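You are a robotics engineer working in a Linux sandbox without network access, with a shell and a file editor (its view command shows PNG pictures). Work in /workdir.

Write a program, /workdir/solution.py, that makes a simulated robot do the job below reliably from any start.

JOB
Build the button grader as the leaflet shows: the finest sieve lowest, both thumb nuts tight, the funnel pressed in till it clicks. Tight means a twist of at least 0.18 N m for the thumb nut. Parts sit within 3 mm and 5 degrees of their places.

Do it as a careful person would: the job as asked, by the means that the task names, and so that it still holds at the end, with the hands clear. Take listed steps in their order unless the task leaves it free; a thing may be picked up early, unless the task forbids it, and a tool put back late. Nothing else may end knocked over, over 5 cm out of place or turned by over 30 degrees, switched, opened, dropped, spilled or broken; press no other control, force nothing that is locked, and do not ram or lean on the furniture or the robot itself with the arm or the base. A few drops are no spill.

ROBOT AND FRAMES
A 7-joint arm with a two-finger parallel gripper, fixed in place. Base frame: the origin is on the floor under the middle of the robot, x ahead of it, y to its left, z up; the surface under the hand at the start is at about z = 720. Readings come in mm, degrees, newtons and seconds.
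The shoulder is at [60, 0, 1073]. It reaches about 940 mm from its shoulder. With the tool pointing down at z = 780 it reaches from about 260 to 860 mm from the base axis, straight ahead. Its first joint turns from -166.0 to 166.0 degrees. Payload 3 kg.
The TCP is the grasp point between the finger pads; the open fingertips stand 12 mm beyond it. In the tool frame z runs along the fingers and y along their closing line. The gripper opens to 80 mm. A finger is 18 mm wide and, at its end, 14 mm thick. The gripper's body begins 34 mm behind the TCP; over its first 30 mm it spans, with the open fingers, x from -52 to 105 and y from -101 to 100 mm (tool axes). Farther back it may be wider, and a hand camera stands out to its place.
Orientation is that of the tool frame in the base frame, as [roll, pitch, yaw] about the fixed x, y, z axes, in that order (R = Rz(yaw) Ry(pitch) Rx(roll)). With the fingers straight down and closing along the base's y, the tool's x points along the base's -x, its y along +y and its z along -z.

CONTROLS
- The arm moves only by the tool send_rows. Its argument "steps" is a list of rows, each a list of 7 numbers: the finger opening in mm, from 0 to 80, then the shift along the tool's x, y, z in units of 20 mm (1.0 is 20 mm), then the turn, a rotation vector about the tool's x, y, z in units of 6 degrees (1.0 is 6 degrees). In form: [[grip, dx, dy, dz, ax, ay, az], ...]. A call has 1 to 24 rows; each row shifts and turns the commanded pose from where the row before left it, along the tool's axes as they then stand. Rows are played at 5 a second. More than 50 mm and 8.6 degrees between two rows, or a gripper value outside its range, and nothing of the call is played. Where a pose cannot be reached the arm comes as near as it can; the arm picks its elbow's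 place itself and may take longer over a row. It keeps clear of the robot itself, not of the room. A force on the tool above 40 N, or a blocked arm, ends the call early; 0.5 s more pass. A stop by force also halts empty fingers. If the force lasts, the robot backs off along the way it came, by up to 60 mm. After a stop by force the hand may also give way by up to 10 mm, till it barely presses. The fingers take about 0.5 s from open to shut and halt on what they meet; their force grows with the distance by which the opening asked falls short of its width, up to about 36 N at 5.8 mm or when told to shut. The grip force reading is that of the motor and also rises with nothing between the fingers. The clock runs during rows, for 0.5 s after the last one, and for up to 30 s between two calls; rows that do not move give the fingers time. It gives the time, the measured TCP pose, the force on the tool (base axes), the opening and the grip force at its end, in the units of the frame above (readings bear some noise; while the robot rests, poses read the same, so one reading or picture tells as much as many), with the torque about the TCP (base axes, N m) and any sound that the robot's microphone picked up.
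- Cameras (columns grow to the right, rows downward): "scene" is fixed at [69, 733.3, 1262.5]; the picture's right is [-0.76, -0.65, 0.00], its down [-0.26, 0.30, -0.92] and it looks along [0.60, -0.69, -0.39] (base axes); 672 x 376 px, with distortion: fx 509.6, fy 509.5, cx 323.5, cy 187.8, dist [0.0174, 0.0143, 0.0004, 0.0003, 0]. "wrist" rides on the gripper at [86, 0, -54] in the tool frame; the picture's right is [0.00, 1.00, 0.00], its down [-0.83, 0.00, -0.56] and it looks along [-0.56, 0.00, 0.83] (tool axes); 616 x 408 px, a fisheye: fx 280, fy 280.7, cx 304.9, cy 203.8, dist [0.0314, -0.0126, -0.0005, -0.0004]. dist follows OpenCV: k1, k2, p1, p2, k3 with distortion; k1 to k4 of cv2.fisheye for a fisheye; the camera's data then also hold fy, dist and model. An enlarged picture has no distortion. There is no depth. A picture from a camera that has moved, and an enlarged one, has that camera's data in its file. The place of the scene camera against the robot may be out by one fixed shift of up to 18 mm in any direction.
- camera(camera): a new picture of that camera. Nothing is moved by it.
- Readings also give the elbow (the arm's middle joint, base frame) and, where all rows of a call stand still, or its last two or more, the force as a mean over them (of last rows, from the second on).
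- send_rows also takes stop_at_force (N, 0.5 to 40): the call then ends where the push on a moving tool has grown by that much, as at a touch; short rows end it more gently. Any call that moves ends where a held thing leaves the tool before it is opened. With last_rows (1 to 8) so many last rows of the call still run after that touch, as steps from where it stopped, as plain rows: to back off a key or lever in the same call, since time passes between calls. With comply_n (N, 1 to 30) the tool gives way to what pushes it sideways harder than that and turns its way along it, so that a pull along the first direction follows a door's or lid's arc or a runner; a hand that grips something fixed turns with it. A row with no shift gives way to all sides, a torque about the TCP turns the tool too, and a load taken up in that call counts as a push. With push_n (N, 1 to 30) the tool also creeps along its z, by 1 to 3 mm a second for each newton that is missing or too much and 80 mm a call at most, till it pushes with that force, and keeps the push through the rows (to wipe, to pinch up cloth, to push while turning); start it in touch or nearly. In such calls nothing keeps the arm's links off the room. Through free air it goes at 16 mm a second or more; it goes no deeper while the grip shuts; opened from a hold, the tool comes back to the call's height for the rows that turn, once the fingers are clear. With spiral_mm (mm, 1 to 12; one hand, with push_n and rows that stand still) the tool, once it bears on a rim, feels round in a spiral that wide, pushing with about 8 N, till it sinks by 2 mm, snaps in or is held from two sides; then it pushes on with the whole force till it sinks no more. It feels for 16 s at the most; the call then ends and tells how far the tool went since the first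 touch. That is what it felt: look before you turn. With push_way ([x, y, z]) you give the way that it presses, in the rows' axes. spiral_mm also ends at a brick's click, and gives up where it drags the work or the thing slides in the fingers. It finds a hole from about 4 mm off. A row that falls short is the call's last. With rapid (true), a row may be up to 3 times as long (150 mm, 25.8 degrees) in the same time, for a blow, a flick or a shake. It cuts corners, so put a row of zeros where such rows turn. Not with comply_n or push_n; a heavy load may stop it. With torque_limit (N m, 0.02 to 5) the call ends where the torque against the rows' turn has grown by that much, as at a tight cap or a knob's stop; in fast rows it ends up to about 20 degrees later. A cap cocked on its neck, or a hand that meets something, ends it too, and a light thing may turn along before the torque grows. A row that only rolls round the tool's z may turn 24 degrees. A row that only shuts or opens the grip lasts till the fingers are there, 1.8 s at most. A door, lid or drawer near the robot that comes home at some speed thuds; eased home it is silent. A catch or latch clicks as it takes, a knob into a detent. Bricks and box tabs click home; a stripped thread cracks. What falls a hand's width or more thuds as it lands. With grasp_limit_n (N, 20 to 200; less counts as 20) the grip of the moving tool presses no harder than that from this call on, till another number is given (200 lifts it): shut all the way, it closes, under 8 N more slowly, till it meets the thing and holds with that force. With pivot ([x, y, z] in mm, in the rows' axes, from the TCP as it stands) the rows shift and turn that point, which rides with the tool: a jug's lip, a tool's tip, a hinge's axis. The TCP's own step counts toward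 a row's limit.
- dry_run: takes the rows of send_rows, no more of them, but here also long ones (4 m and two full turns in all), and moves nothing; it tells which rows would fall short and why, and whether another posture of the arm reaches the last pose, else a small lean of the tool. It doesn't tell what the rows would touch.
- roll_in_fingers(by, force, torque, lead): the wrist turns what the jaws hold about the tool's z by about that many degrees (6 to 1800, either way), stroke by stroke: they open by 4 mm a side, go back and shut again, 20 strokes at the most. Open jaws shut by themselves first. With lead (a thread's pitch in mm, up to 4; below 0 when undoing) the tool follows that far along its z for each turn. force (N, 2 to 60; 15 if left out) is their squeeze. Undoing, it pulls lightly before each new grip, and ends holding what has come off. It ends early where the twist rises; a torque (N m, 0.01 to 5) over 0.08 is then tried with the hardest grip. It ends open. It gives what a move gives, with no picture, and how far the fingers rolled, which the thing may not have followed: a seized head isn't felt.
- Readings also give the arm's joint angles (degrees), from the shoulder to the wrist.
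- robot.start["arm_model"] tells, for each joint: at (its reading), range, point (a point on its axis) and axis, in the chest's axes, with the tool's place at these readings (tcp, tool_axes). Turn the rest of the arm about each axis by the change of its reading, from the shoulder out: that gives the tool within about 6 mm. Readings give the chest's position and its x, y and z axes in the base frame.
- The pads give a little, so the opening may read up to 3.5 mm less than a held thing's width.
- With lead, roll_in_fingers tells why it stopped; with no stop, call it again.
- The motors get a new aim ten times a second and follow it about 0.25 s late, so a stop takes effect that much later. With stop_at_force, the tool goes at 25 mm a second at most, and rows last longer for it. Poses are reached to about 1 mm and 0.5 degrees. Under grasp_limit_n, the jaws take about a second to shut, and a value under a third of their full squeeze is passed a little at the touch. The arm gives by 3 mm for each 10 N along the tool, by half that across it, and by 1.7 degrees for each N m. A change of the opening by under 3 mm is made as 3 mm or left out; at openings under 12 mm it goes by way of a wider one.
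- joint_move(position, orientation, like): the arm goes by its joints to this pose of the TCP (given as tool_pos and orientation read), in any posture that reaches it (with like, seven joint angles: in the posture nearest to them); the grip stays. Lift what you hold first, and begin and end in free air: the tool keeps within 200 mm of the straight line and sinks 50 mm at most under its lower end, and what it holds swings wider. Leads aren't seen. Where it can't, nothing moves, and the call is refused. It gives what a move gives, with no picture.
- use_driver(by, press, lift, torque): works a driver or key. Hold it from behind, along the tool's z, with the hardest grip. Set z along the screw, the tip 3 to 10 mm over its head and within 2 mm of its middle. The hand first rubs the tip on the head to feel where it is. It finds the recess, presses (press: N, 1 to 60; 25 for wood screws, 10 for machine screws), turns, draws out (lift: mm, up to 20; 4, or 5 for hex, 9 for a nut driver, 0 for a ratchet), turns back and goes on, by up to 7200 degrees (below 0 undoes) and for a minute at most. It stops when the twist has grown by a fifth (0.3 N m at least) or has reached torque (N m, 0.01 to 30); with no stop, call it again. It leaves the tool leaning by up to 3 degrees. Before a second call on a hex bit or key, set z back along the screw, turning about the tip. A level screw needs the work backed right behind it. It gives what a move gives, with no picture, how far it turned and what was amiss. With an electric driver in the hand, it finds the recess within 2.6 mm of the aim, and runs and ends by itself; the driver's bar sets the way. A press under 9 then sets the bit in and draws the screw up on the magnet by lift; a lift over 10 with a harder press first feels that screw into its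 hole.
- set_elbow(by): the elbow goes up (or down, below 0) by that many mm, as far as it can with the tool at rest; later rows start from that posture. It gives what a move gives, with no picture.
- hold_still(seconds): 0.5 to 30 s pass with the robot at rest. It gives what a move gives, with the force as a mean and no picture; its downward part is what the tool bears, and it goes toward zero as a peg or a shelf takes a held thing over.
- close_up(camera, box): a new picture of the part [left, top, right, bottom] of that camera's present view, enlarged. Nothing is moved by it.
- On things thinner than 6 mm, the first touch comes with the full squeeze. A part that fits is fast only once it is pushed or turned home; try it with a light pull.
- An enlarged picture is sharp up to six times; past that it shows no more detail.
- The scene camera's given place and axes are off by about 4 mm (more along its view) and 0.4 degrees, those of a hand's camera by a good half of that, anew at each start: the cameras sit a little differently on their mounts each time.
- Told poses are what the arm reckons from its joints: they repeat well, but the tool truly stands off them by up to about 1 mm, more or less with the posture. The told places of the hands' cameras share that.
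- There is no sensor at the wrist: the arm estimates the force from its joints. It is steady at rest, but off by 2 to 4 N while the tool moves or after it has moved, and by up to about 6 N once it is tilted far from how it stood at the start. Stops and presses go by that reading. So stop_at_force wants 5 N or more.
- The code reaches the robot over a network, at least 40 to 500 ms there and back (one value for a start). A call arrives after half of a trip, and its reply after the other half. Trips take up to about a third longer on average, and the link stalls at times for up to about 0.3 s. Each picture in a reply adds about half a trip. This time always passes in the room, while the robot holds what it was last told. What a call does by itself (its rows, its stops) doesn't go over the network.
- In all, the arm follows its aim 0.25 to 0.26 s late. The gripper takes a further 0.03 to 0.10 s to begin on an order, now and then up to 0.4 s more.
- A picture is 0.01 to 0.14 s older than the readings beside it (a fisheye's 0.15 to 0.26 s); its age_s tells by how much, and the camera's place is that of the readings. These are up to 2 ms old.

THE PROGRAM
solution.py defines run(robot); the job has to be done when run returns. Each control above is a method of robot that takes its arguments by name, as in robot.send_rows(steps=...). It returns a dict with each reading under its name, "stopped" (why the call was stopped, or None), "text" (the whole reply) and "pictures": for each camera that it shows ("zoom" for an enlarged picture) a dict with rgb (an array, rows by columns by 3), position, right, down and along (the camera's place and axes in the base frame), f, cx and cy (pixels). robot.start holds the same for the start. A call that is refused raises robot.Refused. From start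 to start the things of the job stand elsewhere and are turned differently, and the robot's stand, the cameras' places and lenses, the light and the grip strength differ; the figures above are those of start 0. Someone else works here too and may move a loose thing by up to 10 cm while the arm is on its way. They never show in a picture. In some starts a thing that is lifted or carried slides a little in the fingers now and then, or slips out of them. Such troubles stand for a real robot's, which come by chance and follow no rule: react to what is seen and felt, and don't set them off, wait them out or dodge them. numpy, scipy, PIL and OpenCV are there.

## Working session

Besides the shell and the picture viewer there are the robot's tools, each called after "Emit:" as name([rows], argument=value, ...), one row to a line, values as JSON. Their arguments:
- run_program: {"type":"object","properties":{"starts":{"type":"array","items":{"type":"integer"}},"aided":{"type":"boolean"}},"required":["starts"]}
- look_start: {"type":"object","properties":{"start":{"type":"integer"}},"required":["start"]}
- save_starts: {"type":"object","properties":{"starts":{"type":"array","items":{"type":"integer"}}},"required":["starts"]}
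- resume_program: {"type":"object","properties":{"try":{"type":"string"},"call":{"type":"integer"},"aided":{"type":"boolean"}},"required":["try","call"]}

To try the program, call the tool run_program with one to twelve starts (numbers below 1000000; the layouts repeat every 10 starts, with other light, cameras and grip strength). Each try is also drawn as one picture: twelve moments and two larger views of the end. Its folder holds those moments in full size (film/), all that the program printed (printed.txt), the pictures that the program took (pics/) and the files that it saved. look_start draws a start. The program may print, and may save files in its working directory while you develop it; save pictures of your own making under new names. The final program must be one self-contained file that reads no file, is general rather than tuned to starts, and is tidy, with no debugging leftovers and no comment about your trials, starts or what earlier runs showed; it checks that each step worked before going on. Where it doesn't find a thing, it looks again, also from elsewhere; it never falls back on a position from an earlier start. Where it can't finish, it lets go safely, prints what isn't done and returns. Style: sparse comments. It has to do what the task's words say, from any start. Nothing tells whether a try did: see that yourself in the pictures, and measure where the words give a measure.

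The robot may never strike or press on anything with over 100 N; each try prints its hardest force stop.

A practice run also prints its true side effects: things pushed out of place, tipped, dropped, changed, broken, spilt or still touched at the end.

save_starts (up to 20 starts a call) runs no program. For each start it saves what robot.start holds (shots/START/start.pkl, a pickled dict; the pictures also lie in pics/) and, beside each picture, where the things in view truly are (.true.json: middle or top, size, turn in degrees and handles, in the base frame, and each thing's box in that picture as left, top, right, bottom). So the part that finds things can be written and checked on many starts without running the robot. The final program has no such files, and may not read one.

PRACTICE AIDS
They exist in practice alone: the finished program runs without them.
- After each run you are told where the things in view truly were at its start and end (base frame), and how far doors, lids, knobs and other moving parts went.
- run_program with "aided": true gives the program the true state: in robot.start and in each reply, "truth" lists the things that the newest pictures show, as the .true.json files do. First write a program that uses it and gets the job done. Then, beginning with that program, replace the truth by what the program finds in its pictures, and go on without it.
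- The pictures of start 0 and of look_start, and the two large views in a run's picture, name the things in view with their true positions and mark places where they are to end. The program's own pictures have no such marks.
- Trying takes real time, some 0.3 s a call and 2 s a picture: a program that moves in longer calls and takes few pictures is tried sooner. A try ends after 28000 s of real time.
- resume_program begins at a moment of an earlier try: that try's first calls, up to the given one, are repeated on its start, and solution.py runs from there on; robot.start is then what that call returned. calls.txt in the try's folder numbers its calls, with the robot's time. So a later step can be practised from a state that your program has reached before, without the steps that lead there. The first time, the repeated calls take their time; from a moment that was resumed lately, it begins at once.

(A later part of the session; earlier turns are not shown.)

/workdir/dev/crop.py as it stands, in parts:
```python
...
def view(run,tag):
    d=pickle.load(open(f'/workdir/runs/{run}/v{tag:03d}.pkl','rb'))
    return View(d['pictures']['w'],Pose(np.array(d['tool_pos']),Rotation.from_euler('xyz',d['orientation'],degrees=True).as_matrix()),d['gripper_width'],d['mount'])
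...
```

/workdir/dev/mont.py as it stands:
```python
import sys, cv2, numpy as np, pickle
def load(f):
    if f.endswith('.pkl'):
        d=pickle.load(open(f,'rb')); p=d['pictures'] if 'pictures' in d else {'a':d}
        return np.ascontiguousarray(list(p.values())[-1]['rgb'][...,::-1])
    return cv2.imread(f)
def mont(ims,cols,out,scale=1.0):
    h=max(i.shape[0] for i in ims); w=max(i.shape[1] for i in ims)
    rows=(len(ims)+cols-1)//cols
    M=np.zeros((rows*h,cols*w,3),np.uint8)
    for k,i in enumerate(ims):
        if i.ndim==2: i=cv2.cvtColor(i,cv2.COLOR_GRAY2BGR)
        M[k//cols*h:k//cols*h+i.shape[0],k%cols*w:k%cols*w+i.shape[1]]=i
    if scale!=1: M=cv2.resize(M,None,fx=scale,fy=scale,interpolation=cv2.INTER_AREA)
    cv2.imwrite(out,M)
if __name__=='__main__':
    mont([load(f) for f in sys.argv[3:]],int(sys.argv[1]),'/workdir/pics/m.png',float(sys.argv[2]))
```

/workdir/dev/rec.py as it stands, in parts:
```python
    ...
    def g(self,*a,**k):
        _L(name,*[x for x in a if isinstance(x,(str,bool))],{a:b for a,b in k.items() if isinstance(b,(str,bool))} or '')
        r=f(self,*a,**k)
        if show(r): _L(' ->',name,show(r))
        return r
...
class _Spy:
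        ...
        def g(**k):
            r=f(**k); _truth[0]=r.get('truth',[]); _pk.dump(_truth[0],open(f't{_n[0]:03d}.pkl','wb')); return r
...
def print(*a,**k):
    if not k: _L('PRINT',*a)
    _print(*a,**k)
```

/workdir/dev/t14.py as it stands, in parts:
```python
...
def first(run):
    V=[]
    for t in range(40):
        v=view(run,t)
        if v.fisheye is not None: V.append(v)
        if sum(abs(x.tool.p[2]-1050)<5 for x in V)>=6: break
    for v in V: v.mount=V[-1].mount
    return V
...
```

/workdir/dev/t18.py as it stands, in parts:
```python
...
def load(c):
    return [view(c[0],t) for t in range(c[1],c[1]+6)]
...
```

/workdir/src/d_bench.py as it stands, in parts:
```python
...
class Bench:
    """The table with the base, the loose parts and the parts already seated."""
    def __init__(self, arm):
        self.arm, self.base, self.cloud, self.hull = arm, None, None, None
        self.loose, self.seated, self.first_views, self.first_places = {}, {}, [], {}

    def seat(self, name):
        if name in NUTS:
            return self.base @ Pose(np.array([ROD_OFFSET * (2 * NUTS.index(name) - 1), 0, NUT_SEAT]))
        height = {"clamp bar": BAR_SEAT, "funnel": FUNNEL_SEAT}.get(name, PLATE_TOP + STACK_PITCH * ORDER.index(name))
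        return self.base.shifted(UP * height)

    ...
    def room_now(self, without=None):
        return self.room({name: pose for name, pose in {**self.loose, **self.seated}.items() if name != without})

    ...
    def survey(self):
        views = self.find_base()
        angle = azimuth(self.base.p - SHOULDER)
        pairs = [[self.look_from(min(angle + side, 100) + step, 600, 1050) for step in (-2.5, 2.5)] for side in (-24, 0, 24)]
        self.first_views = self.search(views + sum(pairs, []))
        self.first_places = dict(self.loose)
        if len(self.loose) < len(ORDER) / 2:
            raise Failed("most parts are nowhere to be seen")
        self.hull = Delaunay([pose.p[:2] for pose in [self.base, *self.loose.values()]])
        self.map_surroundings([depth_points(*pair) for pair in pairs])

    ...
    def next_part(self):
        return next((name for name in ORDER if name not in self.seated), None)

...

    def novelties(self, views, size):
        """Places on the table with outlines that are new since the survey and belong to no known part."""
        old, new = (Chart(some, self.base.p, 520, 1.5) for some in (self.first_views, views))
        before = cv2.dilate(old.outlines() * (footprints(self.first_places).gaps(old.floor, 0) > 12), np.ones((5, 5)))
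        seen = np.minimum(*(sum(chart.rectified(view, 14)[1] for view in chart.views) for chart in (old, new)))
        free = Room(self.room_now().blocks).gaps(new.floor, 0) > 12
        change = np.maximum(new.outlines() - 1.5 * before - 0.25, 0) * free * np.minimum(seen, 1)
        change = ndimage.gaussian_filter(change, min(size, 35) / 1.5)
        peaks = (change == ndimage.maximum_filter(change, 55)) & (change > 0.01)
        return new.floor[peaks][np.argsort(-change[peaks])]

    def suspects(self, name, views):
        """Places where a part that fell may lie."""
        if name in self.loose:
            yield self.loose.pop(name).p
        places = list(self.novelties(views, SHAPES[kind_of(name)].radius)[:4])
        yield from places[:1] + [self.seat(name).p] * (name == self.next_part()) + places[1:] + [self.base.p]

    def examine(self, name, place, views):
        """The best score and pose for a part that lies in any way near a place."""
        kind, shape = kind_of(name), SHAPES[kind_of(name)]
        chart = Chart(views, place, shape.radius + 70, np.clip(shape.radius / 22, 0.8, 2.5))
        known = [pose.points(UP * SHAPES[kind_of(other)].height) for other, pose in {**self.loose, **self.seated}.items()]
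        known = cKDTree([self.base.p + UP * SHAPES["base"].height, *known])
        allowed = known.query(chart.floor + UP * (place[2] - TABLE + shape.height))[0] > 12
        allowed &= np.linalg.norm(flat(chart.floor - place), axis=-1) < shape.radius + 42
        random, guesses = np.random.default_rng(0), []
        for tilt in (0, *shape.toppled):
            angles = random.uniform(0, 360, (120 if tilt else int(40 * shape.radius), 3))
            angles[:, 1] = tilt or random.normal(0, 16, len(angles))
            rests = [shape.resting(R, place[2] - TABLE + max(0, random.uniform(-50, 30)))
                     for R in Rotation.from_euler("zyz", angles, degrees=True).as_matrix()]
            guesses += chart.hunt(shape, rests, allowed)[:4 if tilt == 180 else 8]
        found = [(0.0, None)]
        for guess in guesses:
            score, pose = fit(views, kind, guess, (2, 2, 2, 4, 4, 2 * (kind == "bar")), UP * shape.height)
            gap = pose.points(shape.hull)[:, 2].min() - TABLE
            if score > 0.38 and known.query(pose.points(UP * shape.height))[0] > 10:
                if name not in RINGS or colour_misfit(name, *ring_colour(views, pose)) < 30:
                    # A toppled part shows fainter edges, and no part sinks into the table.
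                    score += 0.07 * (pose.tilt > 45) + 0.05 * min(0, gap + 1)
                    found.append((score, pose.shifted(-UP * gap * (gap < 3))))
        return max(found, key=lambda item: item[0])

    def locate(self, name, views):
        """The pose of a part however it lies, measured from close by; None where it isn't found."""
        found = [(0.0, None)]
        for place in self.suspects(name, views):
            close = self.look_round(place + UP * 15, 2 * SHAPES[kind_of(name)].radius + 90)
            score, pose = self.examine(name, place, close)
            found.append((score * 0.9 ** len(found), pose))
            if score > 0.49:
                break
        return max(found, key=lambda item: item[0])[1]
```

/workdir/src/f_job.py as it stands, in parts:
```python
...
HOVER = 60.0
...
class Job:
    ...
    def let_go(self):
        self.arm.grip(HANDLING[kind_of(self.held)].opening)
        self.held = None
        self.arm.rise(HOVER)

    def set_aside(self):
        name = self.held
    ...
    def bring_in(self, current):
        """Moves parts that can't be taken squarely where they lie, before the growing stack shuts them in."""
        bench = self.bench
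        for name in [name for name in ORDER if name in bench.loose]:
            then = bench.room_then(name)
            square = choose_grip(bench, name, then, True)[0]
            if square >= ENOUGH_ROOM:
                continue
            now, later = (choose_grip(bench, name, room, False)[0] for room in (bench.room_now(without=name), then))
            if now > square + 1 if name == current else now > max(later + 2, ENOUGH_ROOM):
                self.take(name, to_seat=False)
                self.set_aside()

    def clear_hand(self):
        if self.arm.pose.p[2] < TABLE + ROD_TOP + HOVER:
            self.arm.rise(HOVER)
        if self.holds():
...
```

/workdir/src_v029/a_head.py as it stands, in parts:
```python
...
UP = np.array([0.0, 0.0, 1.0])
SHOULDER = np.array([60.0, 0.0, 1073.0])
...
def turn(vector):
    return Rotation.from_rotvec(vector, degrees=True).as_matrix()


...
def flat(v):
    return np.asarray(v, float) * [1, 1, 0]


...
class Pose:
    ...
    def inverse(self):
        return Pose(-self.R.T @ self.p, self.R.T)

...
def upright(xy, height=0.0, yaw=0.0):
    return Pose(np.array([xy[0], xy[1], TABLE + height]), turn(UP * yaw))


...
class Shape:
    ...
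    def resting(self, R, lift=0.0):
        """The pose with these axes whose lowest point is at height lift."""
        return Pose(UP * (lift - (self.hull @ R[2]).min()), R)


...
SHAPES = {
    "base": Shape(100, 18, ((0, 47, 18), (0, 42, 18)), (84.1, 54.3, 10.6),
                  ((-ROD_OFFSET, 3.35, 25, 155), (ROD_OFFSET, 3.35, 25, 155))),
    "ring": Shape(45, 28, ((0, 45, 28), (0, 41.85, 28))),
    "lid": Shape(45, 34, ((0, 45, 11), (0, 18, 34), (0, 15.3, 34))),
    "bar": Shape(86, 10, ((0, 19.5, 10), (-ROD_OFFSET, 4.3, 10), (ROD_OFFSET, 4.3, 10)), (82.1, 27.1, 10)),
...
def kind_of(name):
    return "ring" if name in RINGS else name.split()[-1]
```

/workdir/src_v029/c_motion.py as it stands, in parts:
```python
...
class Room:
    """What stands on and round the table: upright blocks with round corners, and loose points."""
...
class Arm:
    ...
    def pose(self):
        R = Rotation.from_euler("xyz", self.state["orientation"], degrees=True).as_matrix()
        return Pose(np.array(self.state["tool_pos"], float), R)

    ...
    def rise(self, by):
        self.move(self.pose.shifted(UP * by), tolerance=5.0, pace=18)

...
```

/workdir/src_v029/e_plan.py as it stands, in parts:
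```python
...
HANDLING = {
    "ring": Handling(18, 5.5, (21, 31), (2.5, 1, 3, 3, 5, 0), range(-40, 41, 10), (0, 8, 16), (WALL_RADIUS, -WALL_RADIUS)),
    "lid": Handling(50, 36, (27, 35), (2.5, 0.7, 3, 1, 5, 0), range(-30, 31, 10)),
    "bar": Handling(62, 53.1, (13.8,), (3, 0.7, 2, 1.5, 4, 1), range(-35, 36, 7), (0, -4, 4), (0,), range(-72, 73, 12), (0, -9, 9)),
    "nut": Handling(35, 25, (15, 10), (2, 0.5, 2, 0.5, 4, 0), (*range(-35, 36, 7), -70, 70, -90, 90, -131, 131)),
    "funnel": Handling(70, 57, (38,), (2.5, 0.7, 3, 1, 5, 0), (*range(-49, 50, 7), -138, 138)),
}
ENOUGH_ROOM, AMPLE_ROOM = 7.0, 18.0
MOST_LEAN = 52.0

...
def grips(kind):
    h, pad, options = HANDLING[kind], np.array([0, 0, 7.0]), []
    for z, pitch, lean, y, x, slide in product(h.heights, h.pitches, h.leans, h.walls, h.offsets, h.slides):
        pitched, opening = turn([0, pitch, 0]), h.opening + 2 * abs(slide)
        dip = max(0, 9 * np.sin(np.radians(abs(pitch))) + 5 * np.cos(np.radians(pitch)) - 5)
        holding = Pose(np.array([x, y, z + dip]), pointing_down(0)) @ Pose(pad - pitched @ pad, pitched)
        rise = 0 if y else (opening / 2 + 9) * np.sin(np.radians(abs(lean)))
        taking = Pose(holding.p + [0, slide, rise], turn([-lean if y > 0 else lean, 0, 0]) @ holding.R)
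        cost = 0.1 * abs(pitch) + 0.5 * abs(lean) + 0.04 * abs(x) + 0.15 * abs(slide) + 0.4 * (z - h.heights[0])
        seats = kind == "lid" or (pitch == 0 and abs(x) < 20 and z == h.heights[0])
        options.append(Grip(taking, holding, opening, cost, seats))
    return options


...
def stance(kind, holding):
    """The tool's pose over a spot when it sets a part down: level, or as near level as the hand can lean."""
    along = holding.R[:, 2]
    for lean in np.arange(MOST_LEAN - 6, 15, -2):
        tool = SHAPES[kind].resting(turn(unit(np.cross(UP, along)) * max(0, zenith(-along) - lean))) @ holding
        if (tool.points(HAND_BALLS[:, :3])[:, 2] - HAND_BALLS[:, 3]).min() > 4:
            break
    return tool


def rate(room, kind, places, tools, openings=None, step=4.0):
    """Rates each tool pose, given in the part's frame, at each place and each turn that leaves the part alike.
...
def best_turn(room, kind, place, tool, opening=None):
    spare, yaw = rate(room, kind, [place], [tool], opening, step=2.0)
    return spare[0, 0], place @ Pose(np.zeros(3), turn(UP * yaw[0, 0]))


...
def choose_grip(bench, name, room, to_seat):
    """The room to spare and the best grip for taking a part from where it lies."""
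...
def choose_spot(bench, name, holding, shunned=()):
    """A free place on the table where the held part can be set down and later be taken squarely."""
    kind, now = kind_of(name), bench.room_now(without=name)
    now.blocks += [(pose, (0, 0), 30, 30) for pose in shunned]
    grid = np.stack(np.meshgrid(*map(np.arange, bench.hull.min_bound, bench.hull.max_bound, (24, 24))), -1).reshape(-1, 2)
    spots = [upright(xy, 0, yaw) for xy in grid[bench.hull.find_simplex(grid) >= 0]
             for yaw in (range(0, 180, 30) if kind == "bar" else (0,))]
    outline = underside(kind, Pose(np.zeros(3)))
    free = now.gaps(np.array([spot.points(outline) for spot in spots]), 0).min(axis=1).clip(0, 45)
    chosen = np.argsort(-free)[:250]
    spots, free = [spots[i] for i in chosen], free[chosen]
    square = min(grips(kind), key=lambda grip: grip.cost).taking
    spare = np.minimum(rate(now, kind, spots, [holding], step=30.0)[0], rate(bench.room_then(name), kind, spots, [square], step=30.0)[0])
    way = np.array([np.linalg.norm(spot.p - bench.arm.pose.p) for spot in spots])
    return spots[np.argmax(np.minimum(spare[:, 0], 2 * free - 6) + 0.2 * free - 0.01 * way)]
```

```bash
cd /workdir && for s in 70 72 73 74 75; do echo "== $s"; grep -n -B5 "PRINT.*slipped" runs/029_start$s/log.txt | cut -c1-210; done; for s in 70 74; do grep -n "examine\|^LOCATED\|^PRINT\|best_turn spare -\|^set_aside" runs/029_start$s/log.txt | sed 's/array//g; s/np.float64//g; s/truth \[.*\], \([0-9]*\)), (\[/T.. \1 [/' | cut -c1-150 | tail -n +3 | head -32; done
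```

```text
== 70
394-feel 
395-    798.5 send_rows 8 {'stop_at_force': 7} [811.7, -72.6, 736.2] [-179.9, -7.0, 153.9] F [-0.5, -2.3, -1.5] w 35.5 0.1 
396- -> feel 0.2
397-    799.8 send_rows 2 {} [811.5, -72.6, 735.7] [-179.9, -7.0, 153.9] F [-0.3, -2.4, -1.8] w 26.1 37.4 
398-    801.4 send_rows 4 {} [812.0, -72.8, 795.3] [-179.9, -7.0, 153.9] F [1.3, -1.1, -1.6] w 0.0 29.8 ['stopped in row 4: the held thing left the tool; the commanded pose is now the measured one']
399:PRINT second thumb nut: it slipped out of the fingers
== 72
409-feel 
410-    763.0 send_rows 8 {'stop_at_force': 7} [605.4, 475.6, 734.8] [179.9, 0.1, -157.9] F [2.7, -1.3, 0.1] w 35.4 0.0 
411- -> feel -0.2
412-    764.4 send_rows 2 {} [605.3, 475.3, 734.3] [179.9, 0.1, -158.0] F [2.5, -1.2, -0.3] w 25.2 34.4 
413-    765.8 send_rows 4 {} [604.8, 475.0, 788.0] [179.9, 0.1, -158.0] F [0.6, -1.0, -1.7] w 0.0 24.5 ['stopped in row 4: the held thing left the tool; the commanded pose is now the measured one']
414:PRINT second thumb nut: it slipped out of the fingers
== 73
71-    146.5 send_rows 4 {} [441.0, -46.8, 801.5] [-179.7, -0.2, 152.0] F [1.2, -0.4, -1.7] w 4.4 40.6 
72-lower_onto_seat 
73-  best_turn spare 18 place [694.5 109.6 754. ] grip [ 0.  43.4 21. ] tilt 0 world 0 roll 94
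74-    149.0 send_rows 7 {} [440.8, -47.5, 961.3] [179.9, -0.3, 152.0] F [-1.0, -1.2, -2.6] w 4.4 40.8 
75-    150.3 send_rows 14 {} [480.3, -29.7, 962.0] [-179.4, 0.0, 142.4] F [-0.5, -0.9, -1.5] w 0.0 29.5 ['heard: thud', 'stopped in row 4: the held thing left the tool; the commanded pose is now the measured on
76:PRINT blue sieve: it slipped out of the fingers
== 74
518-    1199.0 send_rows 2 {} [556.6, 503.4, 758.0] [-180.0, -0.3, -154.0] F [-1.0, -0.3, 0.8] w 57.0 35.6 
519-    1200.6 send_rows 4 {} [556.8, 503.6, 818.3] [-180.0, -0.4, -154.0] F [-1.1, -0.3, -0.6] w 57.0 35.9 
520-lower_onto_seat 
521-  best_turn spare 18 place [390.2 644.2 885. ] grip [ 0.  0. 38.] tilt 0 world 0 roll 21
522-    1202.3 send_rows 7 {} [556.5, 503.5, 910.0] [179.9, -0.2, -154.0] F [-1.5, -0.7, -0.3] w 0.0 27.3 ['heard: thud', 'stopped in row 4: the held thing left the tool; the commanded pose is now the measured 
523:PRINT funnel: it slipped out of the fingers
== 75
145-feel 
146-    230.8 send_rows 8 {'stop_at_force': 7} [347.8, 411.2, 740.6] [179.9, 0.2, -146.2] F [1.9, 1.3, 0.9] w 17.7 0.1 
147- -> feel -0.4
148-    232.0 send_rows 2 {} [347.6, 411.3, 741.3] [179.4, 0.2, -146.1] F [0.9, 1.3, 3.0] w 6.0 35.9 
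149-    233.3 send_rows 4 {} [347.7, 411.4, 798.1] [179.9, -0.1, -146.2] F [1.2, 1.5, 0.2] w 0.0 27.9 ['stopped in row 4: the held thing left the tool; the commanded pose is now the measured one']
150:PRINT green sieve: it slipped out of the fingers
--
416-    693.5 send_rows 2 {} [696.7, 130.2, 734.7] [-179.9, -0.1, 158.0] F [1.9, 2.5, 1.1] w 25.5 36.0 
417-    694.9 send_rows 4 {} [696.6, 130.7, 794.5] [-179.9, -0.1, 158.0] F [1.0, 2.8, 1.1] w 25.5 35.9 
418-lower_onto_seat 
419-  best_turn spare 18 place [613.1 370.  892. ] grip [ 0.  0. 15.] tilt 0 world 0 roll 21
420-    696.2 send_rows 7 {} [696.1, 130.3, 853.6] [-179.9, -0.1, 158.0] F [1.7, 0.2, 0.9] w 0.0 25.1 ['stopped in row 3: the held thing left the tool; the commanded pose is now the measured one']
421:PRINT second thumb nut: it slipped out of the fingers
339:set_aside 
399:PRINT second thumb nut: it slipped out of the fingers
431:  examine [ 367.4 -411.7  720. ] v 95 0.00 None T.. 90 [695.0, 42.0, 894.0], 0)]
439:  examine [695.3 177.5 886.5] v 101 0.00 None T.. 90 [695.0, 42.0, 894.0], 0)]
448:  examine [ 281.9 -411.7  720. ] v 107 0.00 None T.. 90 [695.0, 42.0, 894.0], 0)]
455:  examine [626.9 164.3 720. ] v 113 0.00 None T.. 90 [695.0, 42.0, 894.0], 0)]
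463:  examine [226.4 518.3 720. ] v 119 0.00 None T.. 90 [695.0, 42.0, 894.0], 0)]
471:  examine [695.2 109.5 720. ] v 125 0.00 None T.. 90 [695.0, 42.0, 894.0], 0)]
472:LOCATED second thumb nut None 125s
473:PRINT second thumb nut: it is nowhere to be seen
504:  examine [ 367.4 -411.7  720. ] v 141 0.00 None T.. 90 [695.0, 42.0, 894.0], 0)]
511:  examine [695.3 177.5 886.5] v 147 0.00 None T.. 90 [695.0, 42.0, 894.0], 0)]
520:  examine [ 281.9 -411.7  720. ] v 153 0.00 None T.. 90 [695.0, 42.0, 894.0], 0)]
527:  examine [625.4 164.3 720. ] v 159 0.00 None T.. 90 [695.0, 42.0, 894.0], 0)]
535:  examine [226.4 515.3 720. ] v 165 0.00 None T.. 90 [695.0, 42.0, 894.0], 0)]
543:  examine [695.2 109.5 720. ] v 171 0.00 None T.. 90 [695.0, 42.0, 894.0], 0)]
544:LOCATED second thumb nut None 109s
545:PRINT second thumb nut: it is nowhere to be seen
576:  examine [ 367.4 -411.7  720. ] v 187 0.00 None T.. 90 [695.0, 42.0, 894.0], 0)]
583:  examine [695.3 177.5 886.5] v 193 0.00 None T.. 90 [695.0, 42.0, 894.0], 0)]
589:  examine [625.4 164.3 720. ] v 199 0.00 None T.. 90 [695.0, 42.0, 894.0], 0)]
597:  examine [850.4 -68.2 720. ] v 205 0.52 (([857. , -69.1, 733.2]), 90) T.. 90 [695.0, 42.0, 894.0], 0)]
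598:LOCATED second thumb nut ([857.0, -69.1, 733.2], 90) 75s
600:  best_turn spare -4 place [851.8 -73.9 733.2] grip [ 7. -0.  7.] tilt 90 world 9 roll -48
601:PRINT second thumb nut: there is no room for the hand
632:  examine [ 367.4 -411.7  720. ] v 221 0.00 None T.. 90 [695.0, 42.0, 894.0], 0)]
639:  examine [695.3 177.5 886.5] v 227 0.00 None T.. 90 [695.0, 42.0, 894.0], 0)]
648:  examine [ 281.9 -411.7  720. ] v 233 0.00 None T.. 90 [695.0, 42.0, 894.0], 0)]
656:  examine [625.4 164.3 720. ] v 239 0.00 None T.. 90 [695.0, 42.0, 894.0], 0)]
664:  examine [851.9 -69.7 720. ] v 245 0.53 (([856.9, -69. , 733.2]), 90) T.. 90 [695.0, 42.0, 894.0], 0)]
665:LOCATED second thumb nut ([856.9, -69.0, 733.2], 90) 83s
667:  best_turn spare -4 place [851.9 -73.8 733.2] grip [ 7. -0. 12.] tilt 90 world 9 roll -48
222:PRINT orange sieve: it is not where it was
409:set_aside 
523:PRINT funnel: it slipped out of the fingers
555:  examine [590.5 511.5 720. ] v 107 0.70 (([603.7, 527.3, 742.5]), 64) truth [([604.0, 528.0, 742.0], 64)]
556:LOCATED funnel ([603.7, 527.3, 742.5], 64) 37s
558:  best_turn spare -99 place [586.5 518.6 733. ] grip [ 0.  0. 38.] tilt 0 world 64 roll -165
559:PRINT funnel: there is no room for the hand
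591:  examine [590.5 513.  720. ] v 123 0.72 (([603.7, 527.1, 742.4]), 64) truth [([604.0, 528.0, 742.0], 64)]
592:LOCATED funnel ([603.7, 527.1, 742.4], 64) 44s
594:  best_turn spare -99 place [586.5 518.3 732.9] grip [ 0.  0. 38.] tilt 0 world 64 roll 98
595:PRINT funnel: there is no room for the hand
627:  examine [590.5 513.  720. ] v 139 0.70 (([603.8, 527.3, 742.5]), 64) truth [([604.0, 528.0, 742.0], 64)]
628:LOCATED funnel ([603.8, 527.3, 742.5], 64) 39s
630:  best_turn spare -99 place [586.6 518.6 733. ] grip [ 0.  0. 38.] tilt 0 world 64 roll 135
631:PRINT funnel: there is no room for the hand
663:  examine [590.5 513.  720. ] v 155 0.72 (([603.6, 527.2, 742.5]), 64) truth [([604.0, 528.0, 742.0], 64)]
664:LOCATED funnel ([603.6, 527.2, 742.5], 64) 38s
666:  best_turn spare -99 place [586.4 518.5 733. ] grip [ 0.  0. 38.] tilt 0 world 64 roll -165
667:PRINT funnel: there is no room for the hand
700:  examine [590.5 511.5 720. ] v 171 0.69 (([603.6, 527.2, 742.5]), 64) truth [([604.0, 528.0, 742.0], 64)]
701:LOCATED funnel ([603.6, 527.2, 742.5], 64) 38s
703:  best_turn spare -99 place [586.3 518.5 733. ] grip [ 0.  0. 38.] tilt 0 world 64 roll -165
704:PRINT funnel: there is no room for the hand
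736:  examine [592.  511.5 720. ] v 187 0.73 (([603.6, 527.3, 742.5]), 64) truth [([604.0, 528.0, 742.0], 64)]
737:LOCATED funnel ([603.6, 527.3, 742.5], 64) 34s
739:  best_turn spare -99 place [586.4 518.6 733. ] grip [ 0.  0. 38.] tilt 0 world 64 roll -165
740:PRINT funnel: there is no room for the hand
773:  examine [590.5 513.  720. ] v 203 0.70 (([603.4, 527.1, 742.5]), 64) truth [([604.0, 528.0, 742.0], 64)]
774:LOCATED funnel ([603.4, 527.1, 742.5], 64) 40s
776:  best_turn spare -99 place [586.2 518.4 733. ] grip [ 0.  0. 38.] tilt 0 world 64 roll 135
777:PRINT funnel: there is no room for the hand
778:PRINT giving up at: funnel
```

View /workdir/runs/029_start74/film.png

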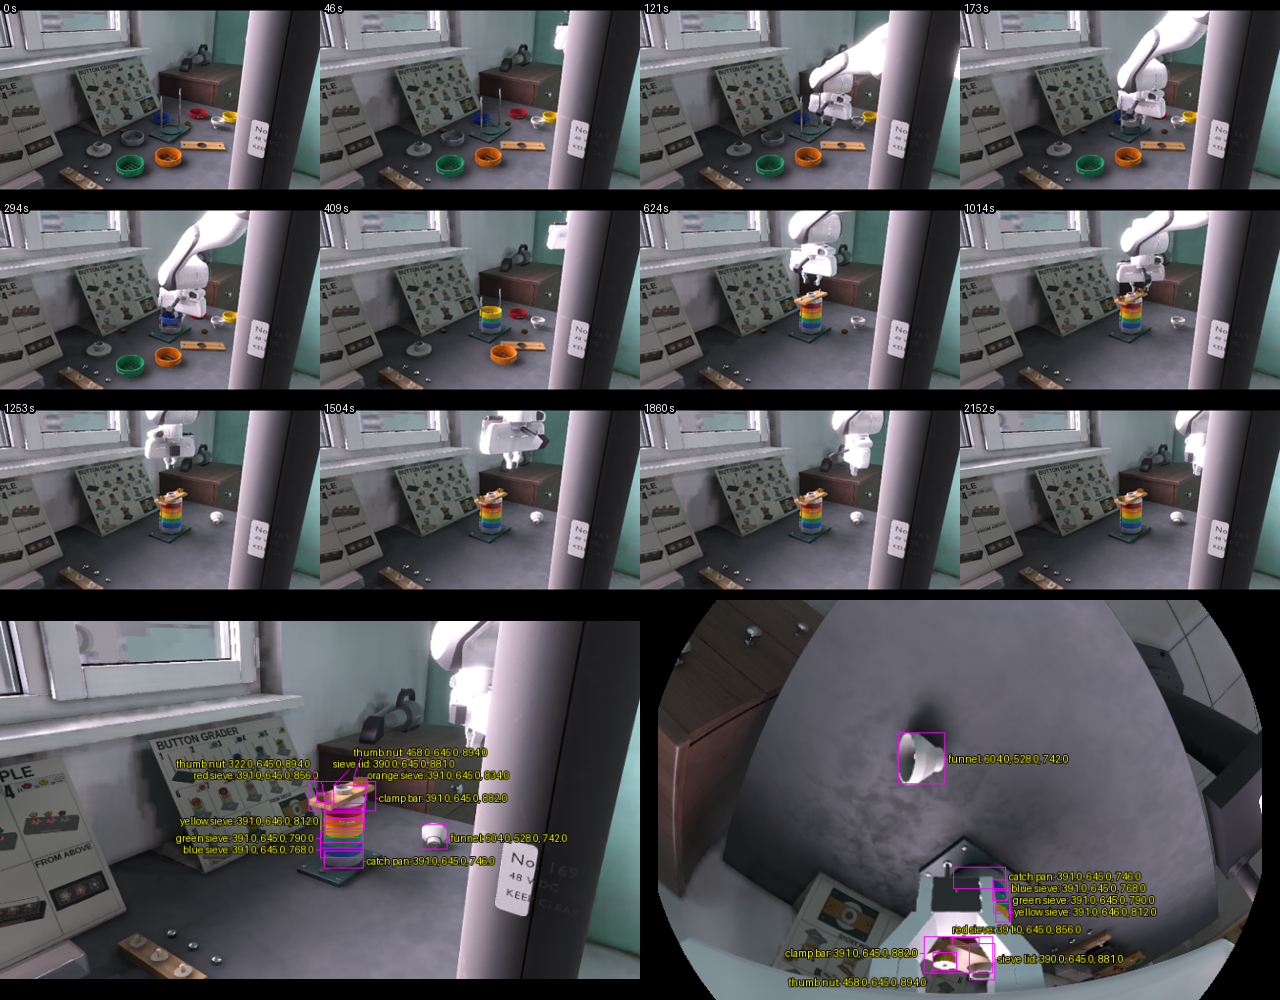

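```bash
cd /workdir && cat dev/t14.py | head -30; cat > /tmp/t.py <<'E'
import sys; sys.path.insert(0,'/workdir/dev')
from crop import *
np.set_printoptions(precision=1,suppress=True,linewidth=160)
d=pickle.load(open('runs/029_start70/snap_loc2.pkl','rb')); print(d['name'],list(d['loose']))
b=Bench(None); b.base=Pose(*d['base']); b.loose={n:Pose(*p) for n,p in d['loose'].items()}; b.seated={n:Pose(*p) for n,p in d['seated'].items()}; b.cloud=cKDTree(d['cloud'])
c=d['cloud']; near=c[np.linalg.norm(c[:,:2]-[857,-69],axis=1)<190]; 
tops={}
for p in near: tops[tuple(p[:2].round())]=max(tops.get(tuple(p[:2].round()),0),p[2])
print(sorted([(int(k[0]),int(k[1]),int(v)) for k,v in tops.items()]))
R=turn(UP*43)@turn([0,90,0]); pose=Pose(np.array([857,-69,733.2])-7*R[:,2],R)
for room,n in ((b.room_now(),'all'),(Room(b.room_now().blocks),'nocloud'),(Room([],b.cloud),'cloud'),(Room([]),'none')):
    G=grips('nut'); s,y=rate(room,'nut',[pose],[g.taking for g in G]); print(n,[(round(180-g.taking.tilt),round(g.taking.p[2]),round(v)) for g,v in zip(G,s[0]) if v>-50])
E
python /tmp/t.py
```

```text
import sys,time; sys.path.insert(0,'/workdir/dev')
from loc import *
from multiprocessing import Pool
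cv2.setNumThreads(1)
def first(run):
    V=[]
    for t in range(40):
        v=view(run,t)
        if v.fisheye is not None: V.append(v)
        if sum(abs(x.tool.p[2]-1050)<5 for x in V)>=6: break
    for v in V: v.mount=V[-1].mount
    return V
def case(a):
    if a[0]=='loc': d=loc(a[1],a[2]); run=a[1]
    else:
        d=drop(a[1],a[2]); run=f'025_start{a[1]}'; b=Bench(None); b.base=Pose(*d['base']); b.loose={a:Pose(*p) for a,p in d['loose'].items()}; b.seated={a:Pose(*p) for a,p in d['seated'].items()}
        b.cloud=None if d['cloud'] is None else cKDTree(d['cloud']); d['bench']=b
    d['bench'].loose.pop(d['name'],None); d['run']=run
    return d
def outlines(chart):
    return np.max([abs(chart.layer(z)) for z in (4,14,24)],axis=0)
def novelty(d):
    b=d['bench']; V=[v for v in d['V'] if v.fisheye is not None]; kind=kind_of(d['name'])
    old=Chart(first(d['run']),b.base.p,520,1.5); new=Chart(V,b.base.p,520,1.5)
    xy=new.place(*np.indices((new.size,)*2)); P=np.dstack([xy,np.full(xy.shape[:2],TABLE)])
    start={n:Pose(*p) for n,p in pickle.load(open(f"/workdir/runs/{d['run']}/snap_catch.pkl",'rb'))['loose'].items()}
    blocks=lambda things:Room([(pose,*bl) for n,pose in things.items() for bl in FOOTPRINTS[kind_of(n)]])
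    before=cv2.dilate(outlines(old)*(blocks(start).gaps(P,0)>14),np.ones((5,5)))
    seen=np.minimum(sum(new.rectified(v,14)[1] for v in new.views),sum(old.rectified(v,14)[1] for v in old.views))
    N=np.maximum(outlines(new)-1.5*before-0.3,0)*(blocks({**b.loose,**b.seated}).gaps(P,0)>7)*np.minimum(seen,1)
second thumb nut ['funnel']
[(892, 66, 742), (893, -131, 742), (894, -63, 746), (894, -47, 745), (899, -171, 750), (900, -160, 764), (901, -148, 759), (901, -89, 757), (901, -76, 760), (902, -118, 758), (902, -106, 761), (902, -7, 750), (902, 78, 751), (903, -48, 755), (903, -37, 743), (903, 93, 749), (904, -131, 766), (904, -63, 758), (904, -20, 755), (904, 6, 747), (904, 63, 750), (904, 104, 747), (907, 55, 752), (913, -35, 765), (914, -170, 774), (914, -88, 776), (914, -63, 774), (914, -50, 770), (915, -130, 788), (915, -79, 773), (916, -162, 786), (917, 64, 771), (918, -149, 783), (918, -119, 787), (918, -19, 778), (918, -10, 774), (919, 5, 782), (919, 77, 771), (919, 91, 772), (919, 105, 767), (927, 63, 787), (928, 7, 794), (929, -170, 801), (929, -66, 798), (929, -34, 802), (929, -21, 799), (929, -7, 796), (929, 79, 792), (930, -52, 804), (930, 18, 793), (930, 89, 793), (931, -136, 812), (931, -119, 806), (931, -72, 797), (931, 105, 790), (932, -159, 803), (932, -149, 807), (935, 51, 811), (937, 38, 809), (940, -31, 811), (940, -21, 808), (942, 9, 808), (942, 22, 811), (943, 93, 813), (944, -161, 831), (944, -150, 832), (944, 36, 820), (945, 50, 820), (945, 62, 823), (946, 77, 818), (954, -162, 848), (954, 22, 826), (955, -152, 850), (958, 77, 843), (959, 47, 849), (959, 90, 840), (961, 64, 845), (962, 32, 841), (970, 38, 859), (970, 48, 861), (970, 66, 855), (971, 77, 868), (987, 63, 896), (989, 37, 888), (990, 49, 890), (997, 33, 897), (999, 47, 902)]
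all [(90, 12, -3), (131, 3, -21), (90, 7, -2), (131, -2, -21)]
nocloud [(90, 12, 0), (131, 3, -21), (90, 7, 14), (131, -2, -21)]
cloud [(70, 16, -15), (90, 12, 3), (131, 3, -21), (70, 11, -9), (90, 7, 5), (131, -2, -21)]
none [(70, 16, -15), (90, 12, 17), (131, 3, -21), (70, 11, -9), (90, 7, 17), (131, -2, -21)]
```

View /workdir/runs/029_start70/film.png

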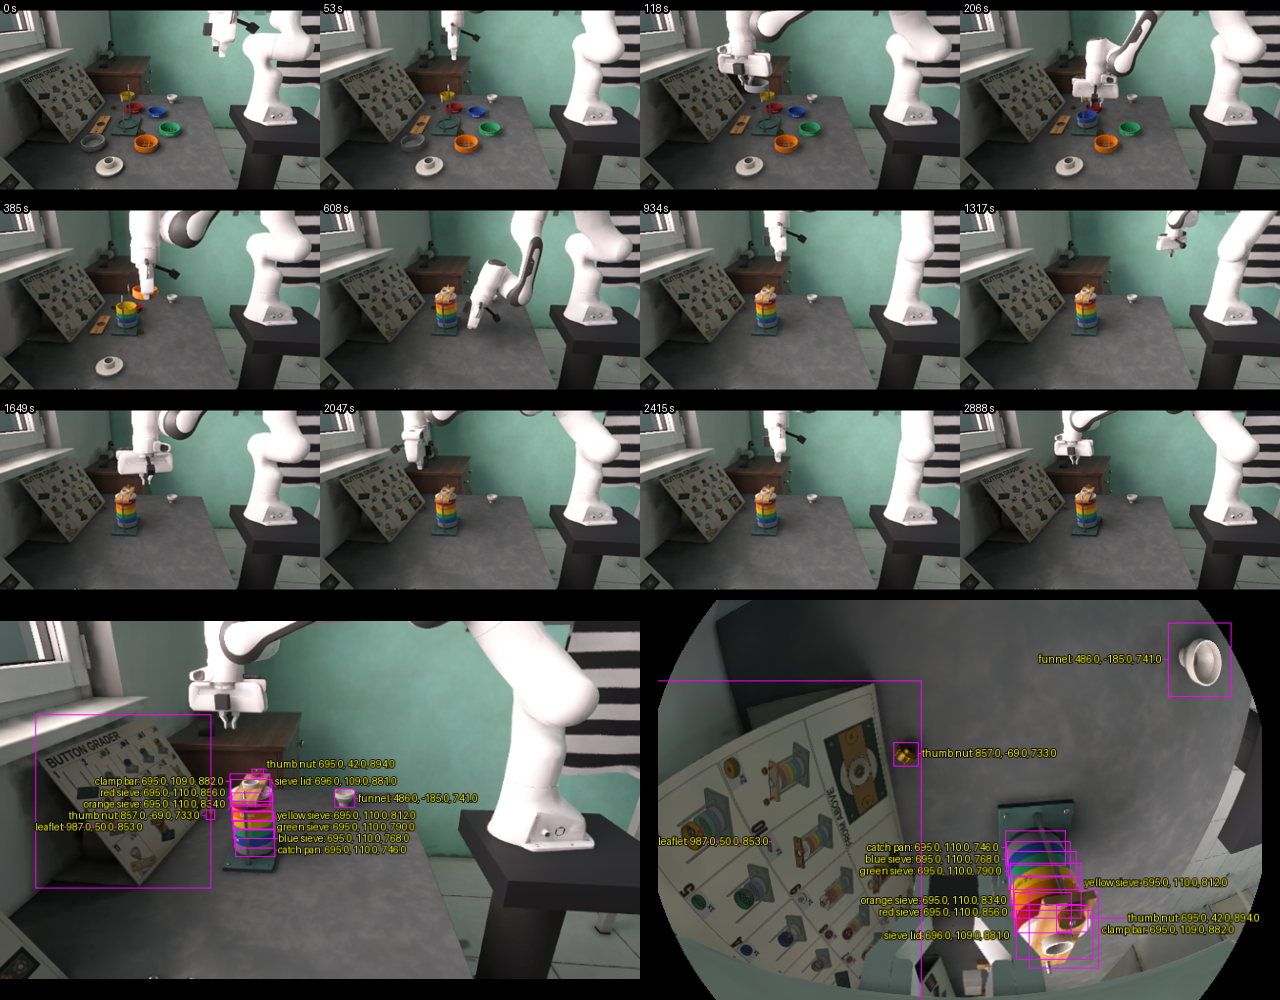

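```bash
cd /workdir && python - <<'E'
def sub(f,a,b):
    s=open(f).read(); assert s.count(a)==1,(f,a,s.count(a)); open(f,'w').write(s.replace(a,b))
sub('src/e_plan.py','(*range(-35, 36, 7), -70, 70, -90, 90, -131, 131))','range(-168, 169, 7))')
sub('src/e_plan.py','(*range(-49, 50, 7), -138, 138))','range(-168, 169, 7))')
sub('src/e_plan.py','MOST_LEAN = 52.0','MOST_LEAN, SETTING_LEAN = 52.0, 46.0')
sub('src/e_plan.py','np.arange(MOST_LEAN - 6, 15, -2)','np.arange(SETTING_LEAN, 15, -2)')
sub('src/e_plan.py','''        seats = kind ==''','''        cost += 0.25 * max(0, abs(pitch) - SETTING_LEAN)
        seats = kind ==''')
sub('src/d_bench.py','''        self.loose, self.seated, self.first_views, self.first_places = {}, {}, [], {}
''','''        self.loose, self.seated, self.first_views, self.first_places = {}, {}, [], {}
        self.lost_at, self.searched = None, []
''')
sub('src/d_bench.py','''        """Places on the table with outlines that are new since the survey and belong to no known part."""''',
'''        """Places with outlines that are new since the survey and belong to no known part, the likeliest first."""''')
sub('src/d_bench.py','''        return new.floor[peaks][np.argsort(-change[peaks])]
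''','''        places = new.floor[peaks]
        odds = change[peaks] / (1 + (np.linalg.norm(places - self.lost_at, axis=1) / 150) ** 2)
        for place in self.searched:
            odds[np.linalg.norm(places - place, axis=1) < 25] *= 0.3
        return list(places[np.argsort(-odds)])
''')
sub('src/d_bench.py','''        places = list(self.novelties(views, SHAPES[kind_of(name)].radius)[:4])
        yield from places[:1] + [self.seat(name).p] * (name == self.next_part()) + places[1:] + [self.base.p]
''','''        places = self.novelties(views, SHAPES[kind_of(name)].radius)
        yield from places[:1] + [self.seat(name).p] * (name == self.next_part()) + [self.lost_at]
        yield from self.novelties(views, SHAPES[kind_of(name)].radius)[:3] + [self.base.p]
''')
sub('src/d_bench.py','''        found = [(0.0, None)]
        for place in self.suspects(name, views):
''','''        found, views = [(0.0, None)], list(views)
        for place in self.suspects(name, views):
''')
sub('src/d_bench.py','''            if score > 0.49:
                break
''','''            if score > 0.49:
                break
            self.searched.append(place)
            views += [view for view in close if view.fisheye is not None]
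''')
sub('src/d_bench.py','''        self.first_places = dict(self.loose)
''','''        self.first_places, self.lost_at = dict(self.loose), self.base.p
''')
sub('src/d_bench.py','''    def novelties(''','''    def note_release(self):
        self.lost_at, self.searched = upright(self.arm.pose.p).p, []

    def novelties(''')
sub('src/f_job.py','''        self.held = None
        self.arm.rise(HOVER)
''','''        self.held = None
        self.bench.note_release()
        self.arm.rise(HOVER)
''')
sub('src/f_job.py','''            self.set_aside()
        self.held = None
''','''            self.set_aside()
        elif self.held:
            self.held = None
            self.bench.note_release()
''')
E
cat > dev/t19.py <<'E'
import sys,time; sys.path.insert(0,'/workdir/dev')
from crop import *
np.set_printoptions(precision=0,suppress=True,linewidth=160)
def bench(run,n):
    d=pickle.load(open(f'runs/{run}/snap_loc{n}.pkl','rb'))
    b=Bench(None); b.base=Pose(*d['base']); b.loose={n:Pose(*p) for n,p in d['loose'].items()}; b.seated={n:Pose(*p) for n,p in d['seated'].items()}; b.cloud=None if d['cloud'] is None else cKDTree(d['cloud'])
    b.hull=Delaunay(d['hull']); b.first_views=[view(run,t) for t in d['first']]
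    for v in b.first_views: v.mount=d['mount']
    b.first_places={n:Pose(*p) for n,p in pickle.load(open(f"runs/{run}/snap_catch.pkl",'rb'))['loose'].items()}
    return b,d['name'],[view(run,t) for t in d['views']]
def plan(b,name,c,tilt,az):
    kind=kind_of(name); sh=SHAPES[kind]
    class FA: pose=Pose(np.r_[c,820.])
    b.arm=FA; R=turn(UP*az)@turn([0,tilt,0]); r=sh.resting(R); b.loose[name]=Pose(upright(c).p+r.p-flat(R[:,2])*sh.height/2,R); room=b.room_now(without=name)
    s,g=choose_grip(b,name,room,False); s2,pl=best_turn(room,kind,b.loose[name],g.taking,g.opening); tool=pl@g.taking
    st=stance(kind,g.holding); spot=choose_spot(b,name,st); s3,pl3=best_turn(room,kind,spot,st)
    return f'tilt {tilt} az {az}: spare {s2:.0f} rel {180-g.holding.tilt:.0f} world {180-tool.tilt:.0f} | down lean {180-st.tilt:.0f} residual {(st@g.holding.inverse()).tilt:.0f} spare {s3:.0f} r {np.linalg.norm(flat(spot.p-SHOULDER)):.0f}'
if __name__=='__main__':
    for n in (0,1):
        b,name,V=bench('029_start70',n); b.lost_at=np.array([812,-73,720.]); print([tuple(int(x) for x in p[:2]) for p in b.novelties(V,13.5)[:6]])
    for az in (43,90,135,180,225,270,315,0): print(plan(b,name,(857,-69),90,az))
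    print(plan(b,name,(857,-69),180,0)); print(plan(b,name,(600,-69),180,0));  print(plan(b,name,(600,-69),90,0)); print(plan(b,name,(600,-69),90,180))
    b,name,V=bench('029_start74',1)
    for az in (27,90,135,180,225,270,315): print(plan(b,name,(604,528),64,az))
    print(plan(b,name,(604,528),180,0))
E
python dev/t19.py
```

```text
[(850, -68), (367, -411), (626, 164), (281, -411), (1135, -177), (226, 518)]
[(850, -68), (367, -411), (625, 164), (281, -411), (226, 515), (224, 363)]
tilt 90 az 43: spare 13 rel 119 world 30 | down lean 30 residual 89 spare 11 r 744
tilt 90 az 90: spare 1 rel 112 world 24 | down lean 46 residual 66 spare 9 r 744
tilt 90 az 135: spare 10 rel 91 world 14 | down lean 46 residual 45 spare 9 r 744
tilt 90 az 180: spare 18 rel 77 world 18 | down lean 46 residual 31 spare 9 r 744
tilt 90 az 225: spare 8 rel 63 world 28 | down lean 46 residual 17 spare 9 r 744
tilt 90 az 270: spare 0 rel 70 world 23 | down lean 32 residual 38 spare 8 r 744
tilt 90 az 315: spare 8 rel 91 world 14 | down lean 30 residual 61 spare 11 r 744
tilt 90 az 0: spare 18 rel 98 world 10 | down lean 30 residual 68 spare 11 r 744
tilt 180 az 0: spare 10 rel 154 world 26 | down lean 46 residual 108 spare 9 r 744
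tilt 180 az 0: spare 9 rel 133 world 47 | down lean 32 residual 101 spare 8 r 550
tilt 90 az 0: spare 15 rel 70 world 21 | down lean 30 residual 40 spare 8 r 550
tilt 90 az 180: spare 18 rel 70 world 20 | down lean 46 residual 24 spare 9 r 550
tilt 64 az 27: spare 17 rel 56 world 10 | down lean 44 residual 12 spare 7 r 782
tilt 64 az 90: spare 16 rel 49 world 20 | down lean 42 residual 7 spare 12 r 765
tilt 64 az 135: spare 16 rel 42 world 22 | down lean 42 residual 0 spare 11 r 782
tilt 64 az 180: spare 17 rel 42 world 22 | down lean 42 residual 0 spare 11 r 782
tilt 64 az 225: spare 17 rel 42 world 22 | down lean 42 residual 0 spare 11 r 782
tilt 64 az 270: spare 17 rel 42 world 22 | down lean 42 residual 0 spare 11 r 782
tilt 64 az 315: spare 16 rel 42 world 22 | down lean 42 residual 0 spare 9 r 782
tilt 180 az 0: spare 10 rel 133 world 47 | down lean 38 residual 95 spare 12 r 748
```

```bash
cd /workdir && python - <<'E'
def sub(f,a,b):
    s=open(f).read(); assert s.count(a)==1,(f,a,s.count(a)); open(f,'w').write(s.replace(a,b))
sub('src/e_plan.py','''        cost += 0.25 * max(0, abs(pitch) - SETTING_LEAN)
''','''        cost += 0.25 * (stance(kind, holding) @ holding.inverse()).tilt
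''')
sub('src/e_plan.py','MOST_LEAN, SETTING_LEAN = 52.0, 46.0','MOST_LEAN = 52.0')
sub('src/e_plan.py','np.arange(SETTING_LEAN, 15, -2)','np.arange(MOST_LEAN - 6, 15, -2)')
sub('src/e_plan.py','''    way = np.array([np.linalg.norm(spot.p - bench.arm.pose.p) for spot in spots])
    return spots[np.argmax(np.minimum(spare[:, 0], 2 * free - 6) + 0.2 * free - 0.01 * way)]
''','''    places = np.array([spot.p for spot in spots])
    way, stretch = np.linalg.norm(places - bench.arm.pose.p, axis=1), np.linalg.norm(flat(places - SHOULDER), axis=1)
    merit = np.minimum(spare[:, 0], 2 * free - 6) + 0.2 * free - 0.01 * way - 0.05 * np.maximum(stretch - 620, 0)
    return spots[np.argmax(merit)]
''')
E
python dev/t19.py | tail -20; python - <<'E'
import sys,time; sys.path.insert(0,'/workdir/dev')
from crop import *
for k in HANDLING:
    t=time.time(); G=grips(k); print(k,len(G),round(time.time()-t,1),sorted({(round(np.sign(g.holding.R[0,2])*(180-g.holding.tilt)),round((stance(k,g.holding)@g.holding.inverse()).tilt)) for g in G if 25<180-g.holding.tilt<50}))
E
```

```text
tilt 90 az 43: spare 13 rel 119 world 30 | down lean 30 residual 89 spare 11 r 622
tilt 90 az 90: spare 1 rel 112 world 24 | down lean 46 residual 66 spare 9 r 622
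tilt 90 az 135: spare 10 rel 91 world 14 | down lean 46 residual 45 spare 9 r 622
tilt 90 az 180: spare 18 rel 77 world 18 | down lean 46 residual 31 spare 9 r 622
tilt 90 az 225: spare 8 rel 63 world 28 | down lean 46 residual 17 spare 9 r 622
tilt 90 az 270: spare 0 rel 70 world 23 | down lean 46 residual 24 spare 9 r 622
tilt 90 az 315: spare 8 rel 91 world 14 | down lean 30 residual 61 spare 10 r 622
tilt 90 az 0: spare 18 rel 98 world 10 | down lean 30 residual 68 spare 10 r 622
tilt 180 az 0: spare 10 rel 154 world 26 | down lean 46 residual 108 spare 9 r 622
tilt 180 az 0: spare 16 rel 154 world 26 | down lean 46 residual 108 spare 9 r 550
tilt 90 az 0: spare 14 rel 70 world 21 | down lean 46 residual 24 spare 9 r 550
tilt 90 az 180: spare 18 rel 70 world 20 | down lean 46 residual 24 spare 9 r 550
tilt 64 az 27: spare 17 rel 56 world 10 | down lean 44 residual 12 spare 7 r 620
tilt 64 az 90: spare 16 rel 49 world 20 | down lean 42 residual 7 spare 11 r 620
tilt 64 az 135: spare 16 rel 42 world 22 | down lean 42 residual 0 spare 11 r 580
tilt 64 az 180: spare 17 rel 42 world 22 | down lean 42 residual 0 spare 11 r 580
tilt 64 az 225: spare 17 rel 42 world 22 | down lean 42 residual 0 spare 11 r 580
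tilt 64 az 270: spare 17 rel 42 world 22 | down lean 42 residual 0 spare 11 r 580
tilt 64 az 315: spare 16 rel 42 world 22 | down lean 42 residual 0 spare 9 r 620
tilt 180 az 0: spare 16 rel 154 world 26 | down lean 46 residual 108 spare 9 r 620
ring 108 0.0 [(-40, 2), (-40, 4), (-30, 0), (30, 0), (40, 0)]
lid 14 0.0 [(-30, 0), (30, 0)]
bar 1287 0.3 [(-35, 3), (-35, 5), (-28, 0), (28, 0), (35, 0)]
nut 98 0.0 [(-49, 17), (-49, 19), (-42, 10), (-42, 14), (-35, 5), (-35, 7), (-28, 0), (28, 0), (35, 0), (42, 0), (49, 3)]
funnel 49 0.0 [(-49, 7), (-42, 0), (-35, 0), (-28, 0), (28, 0), (35, 0), (42, 0), (49, 3)]
```

```bash
cd /workdir && sed -i 's/cost += 0.25 \* (stance/cost += 0.4 * (stance/' src/e_plan.py && python dev/mk.py dev/rec.py
```

```text
(no output)
```

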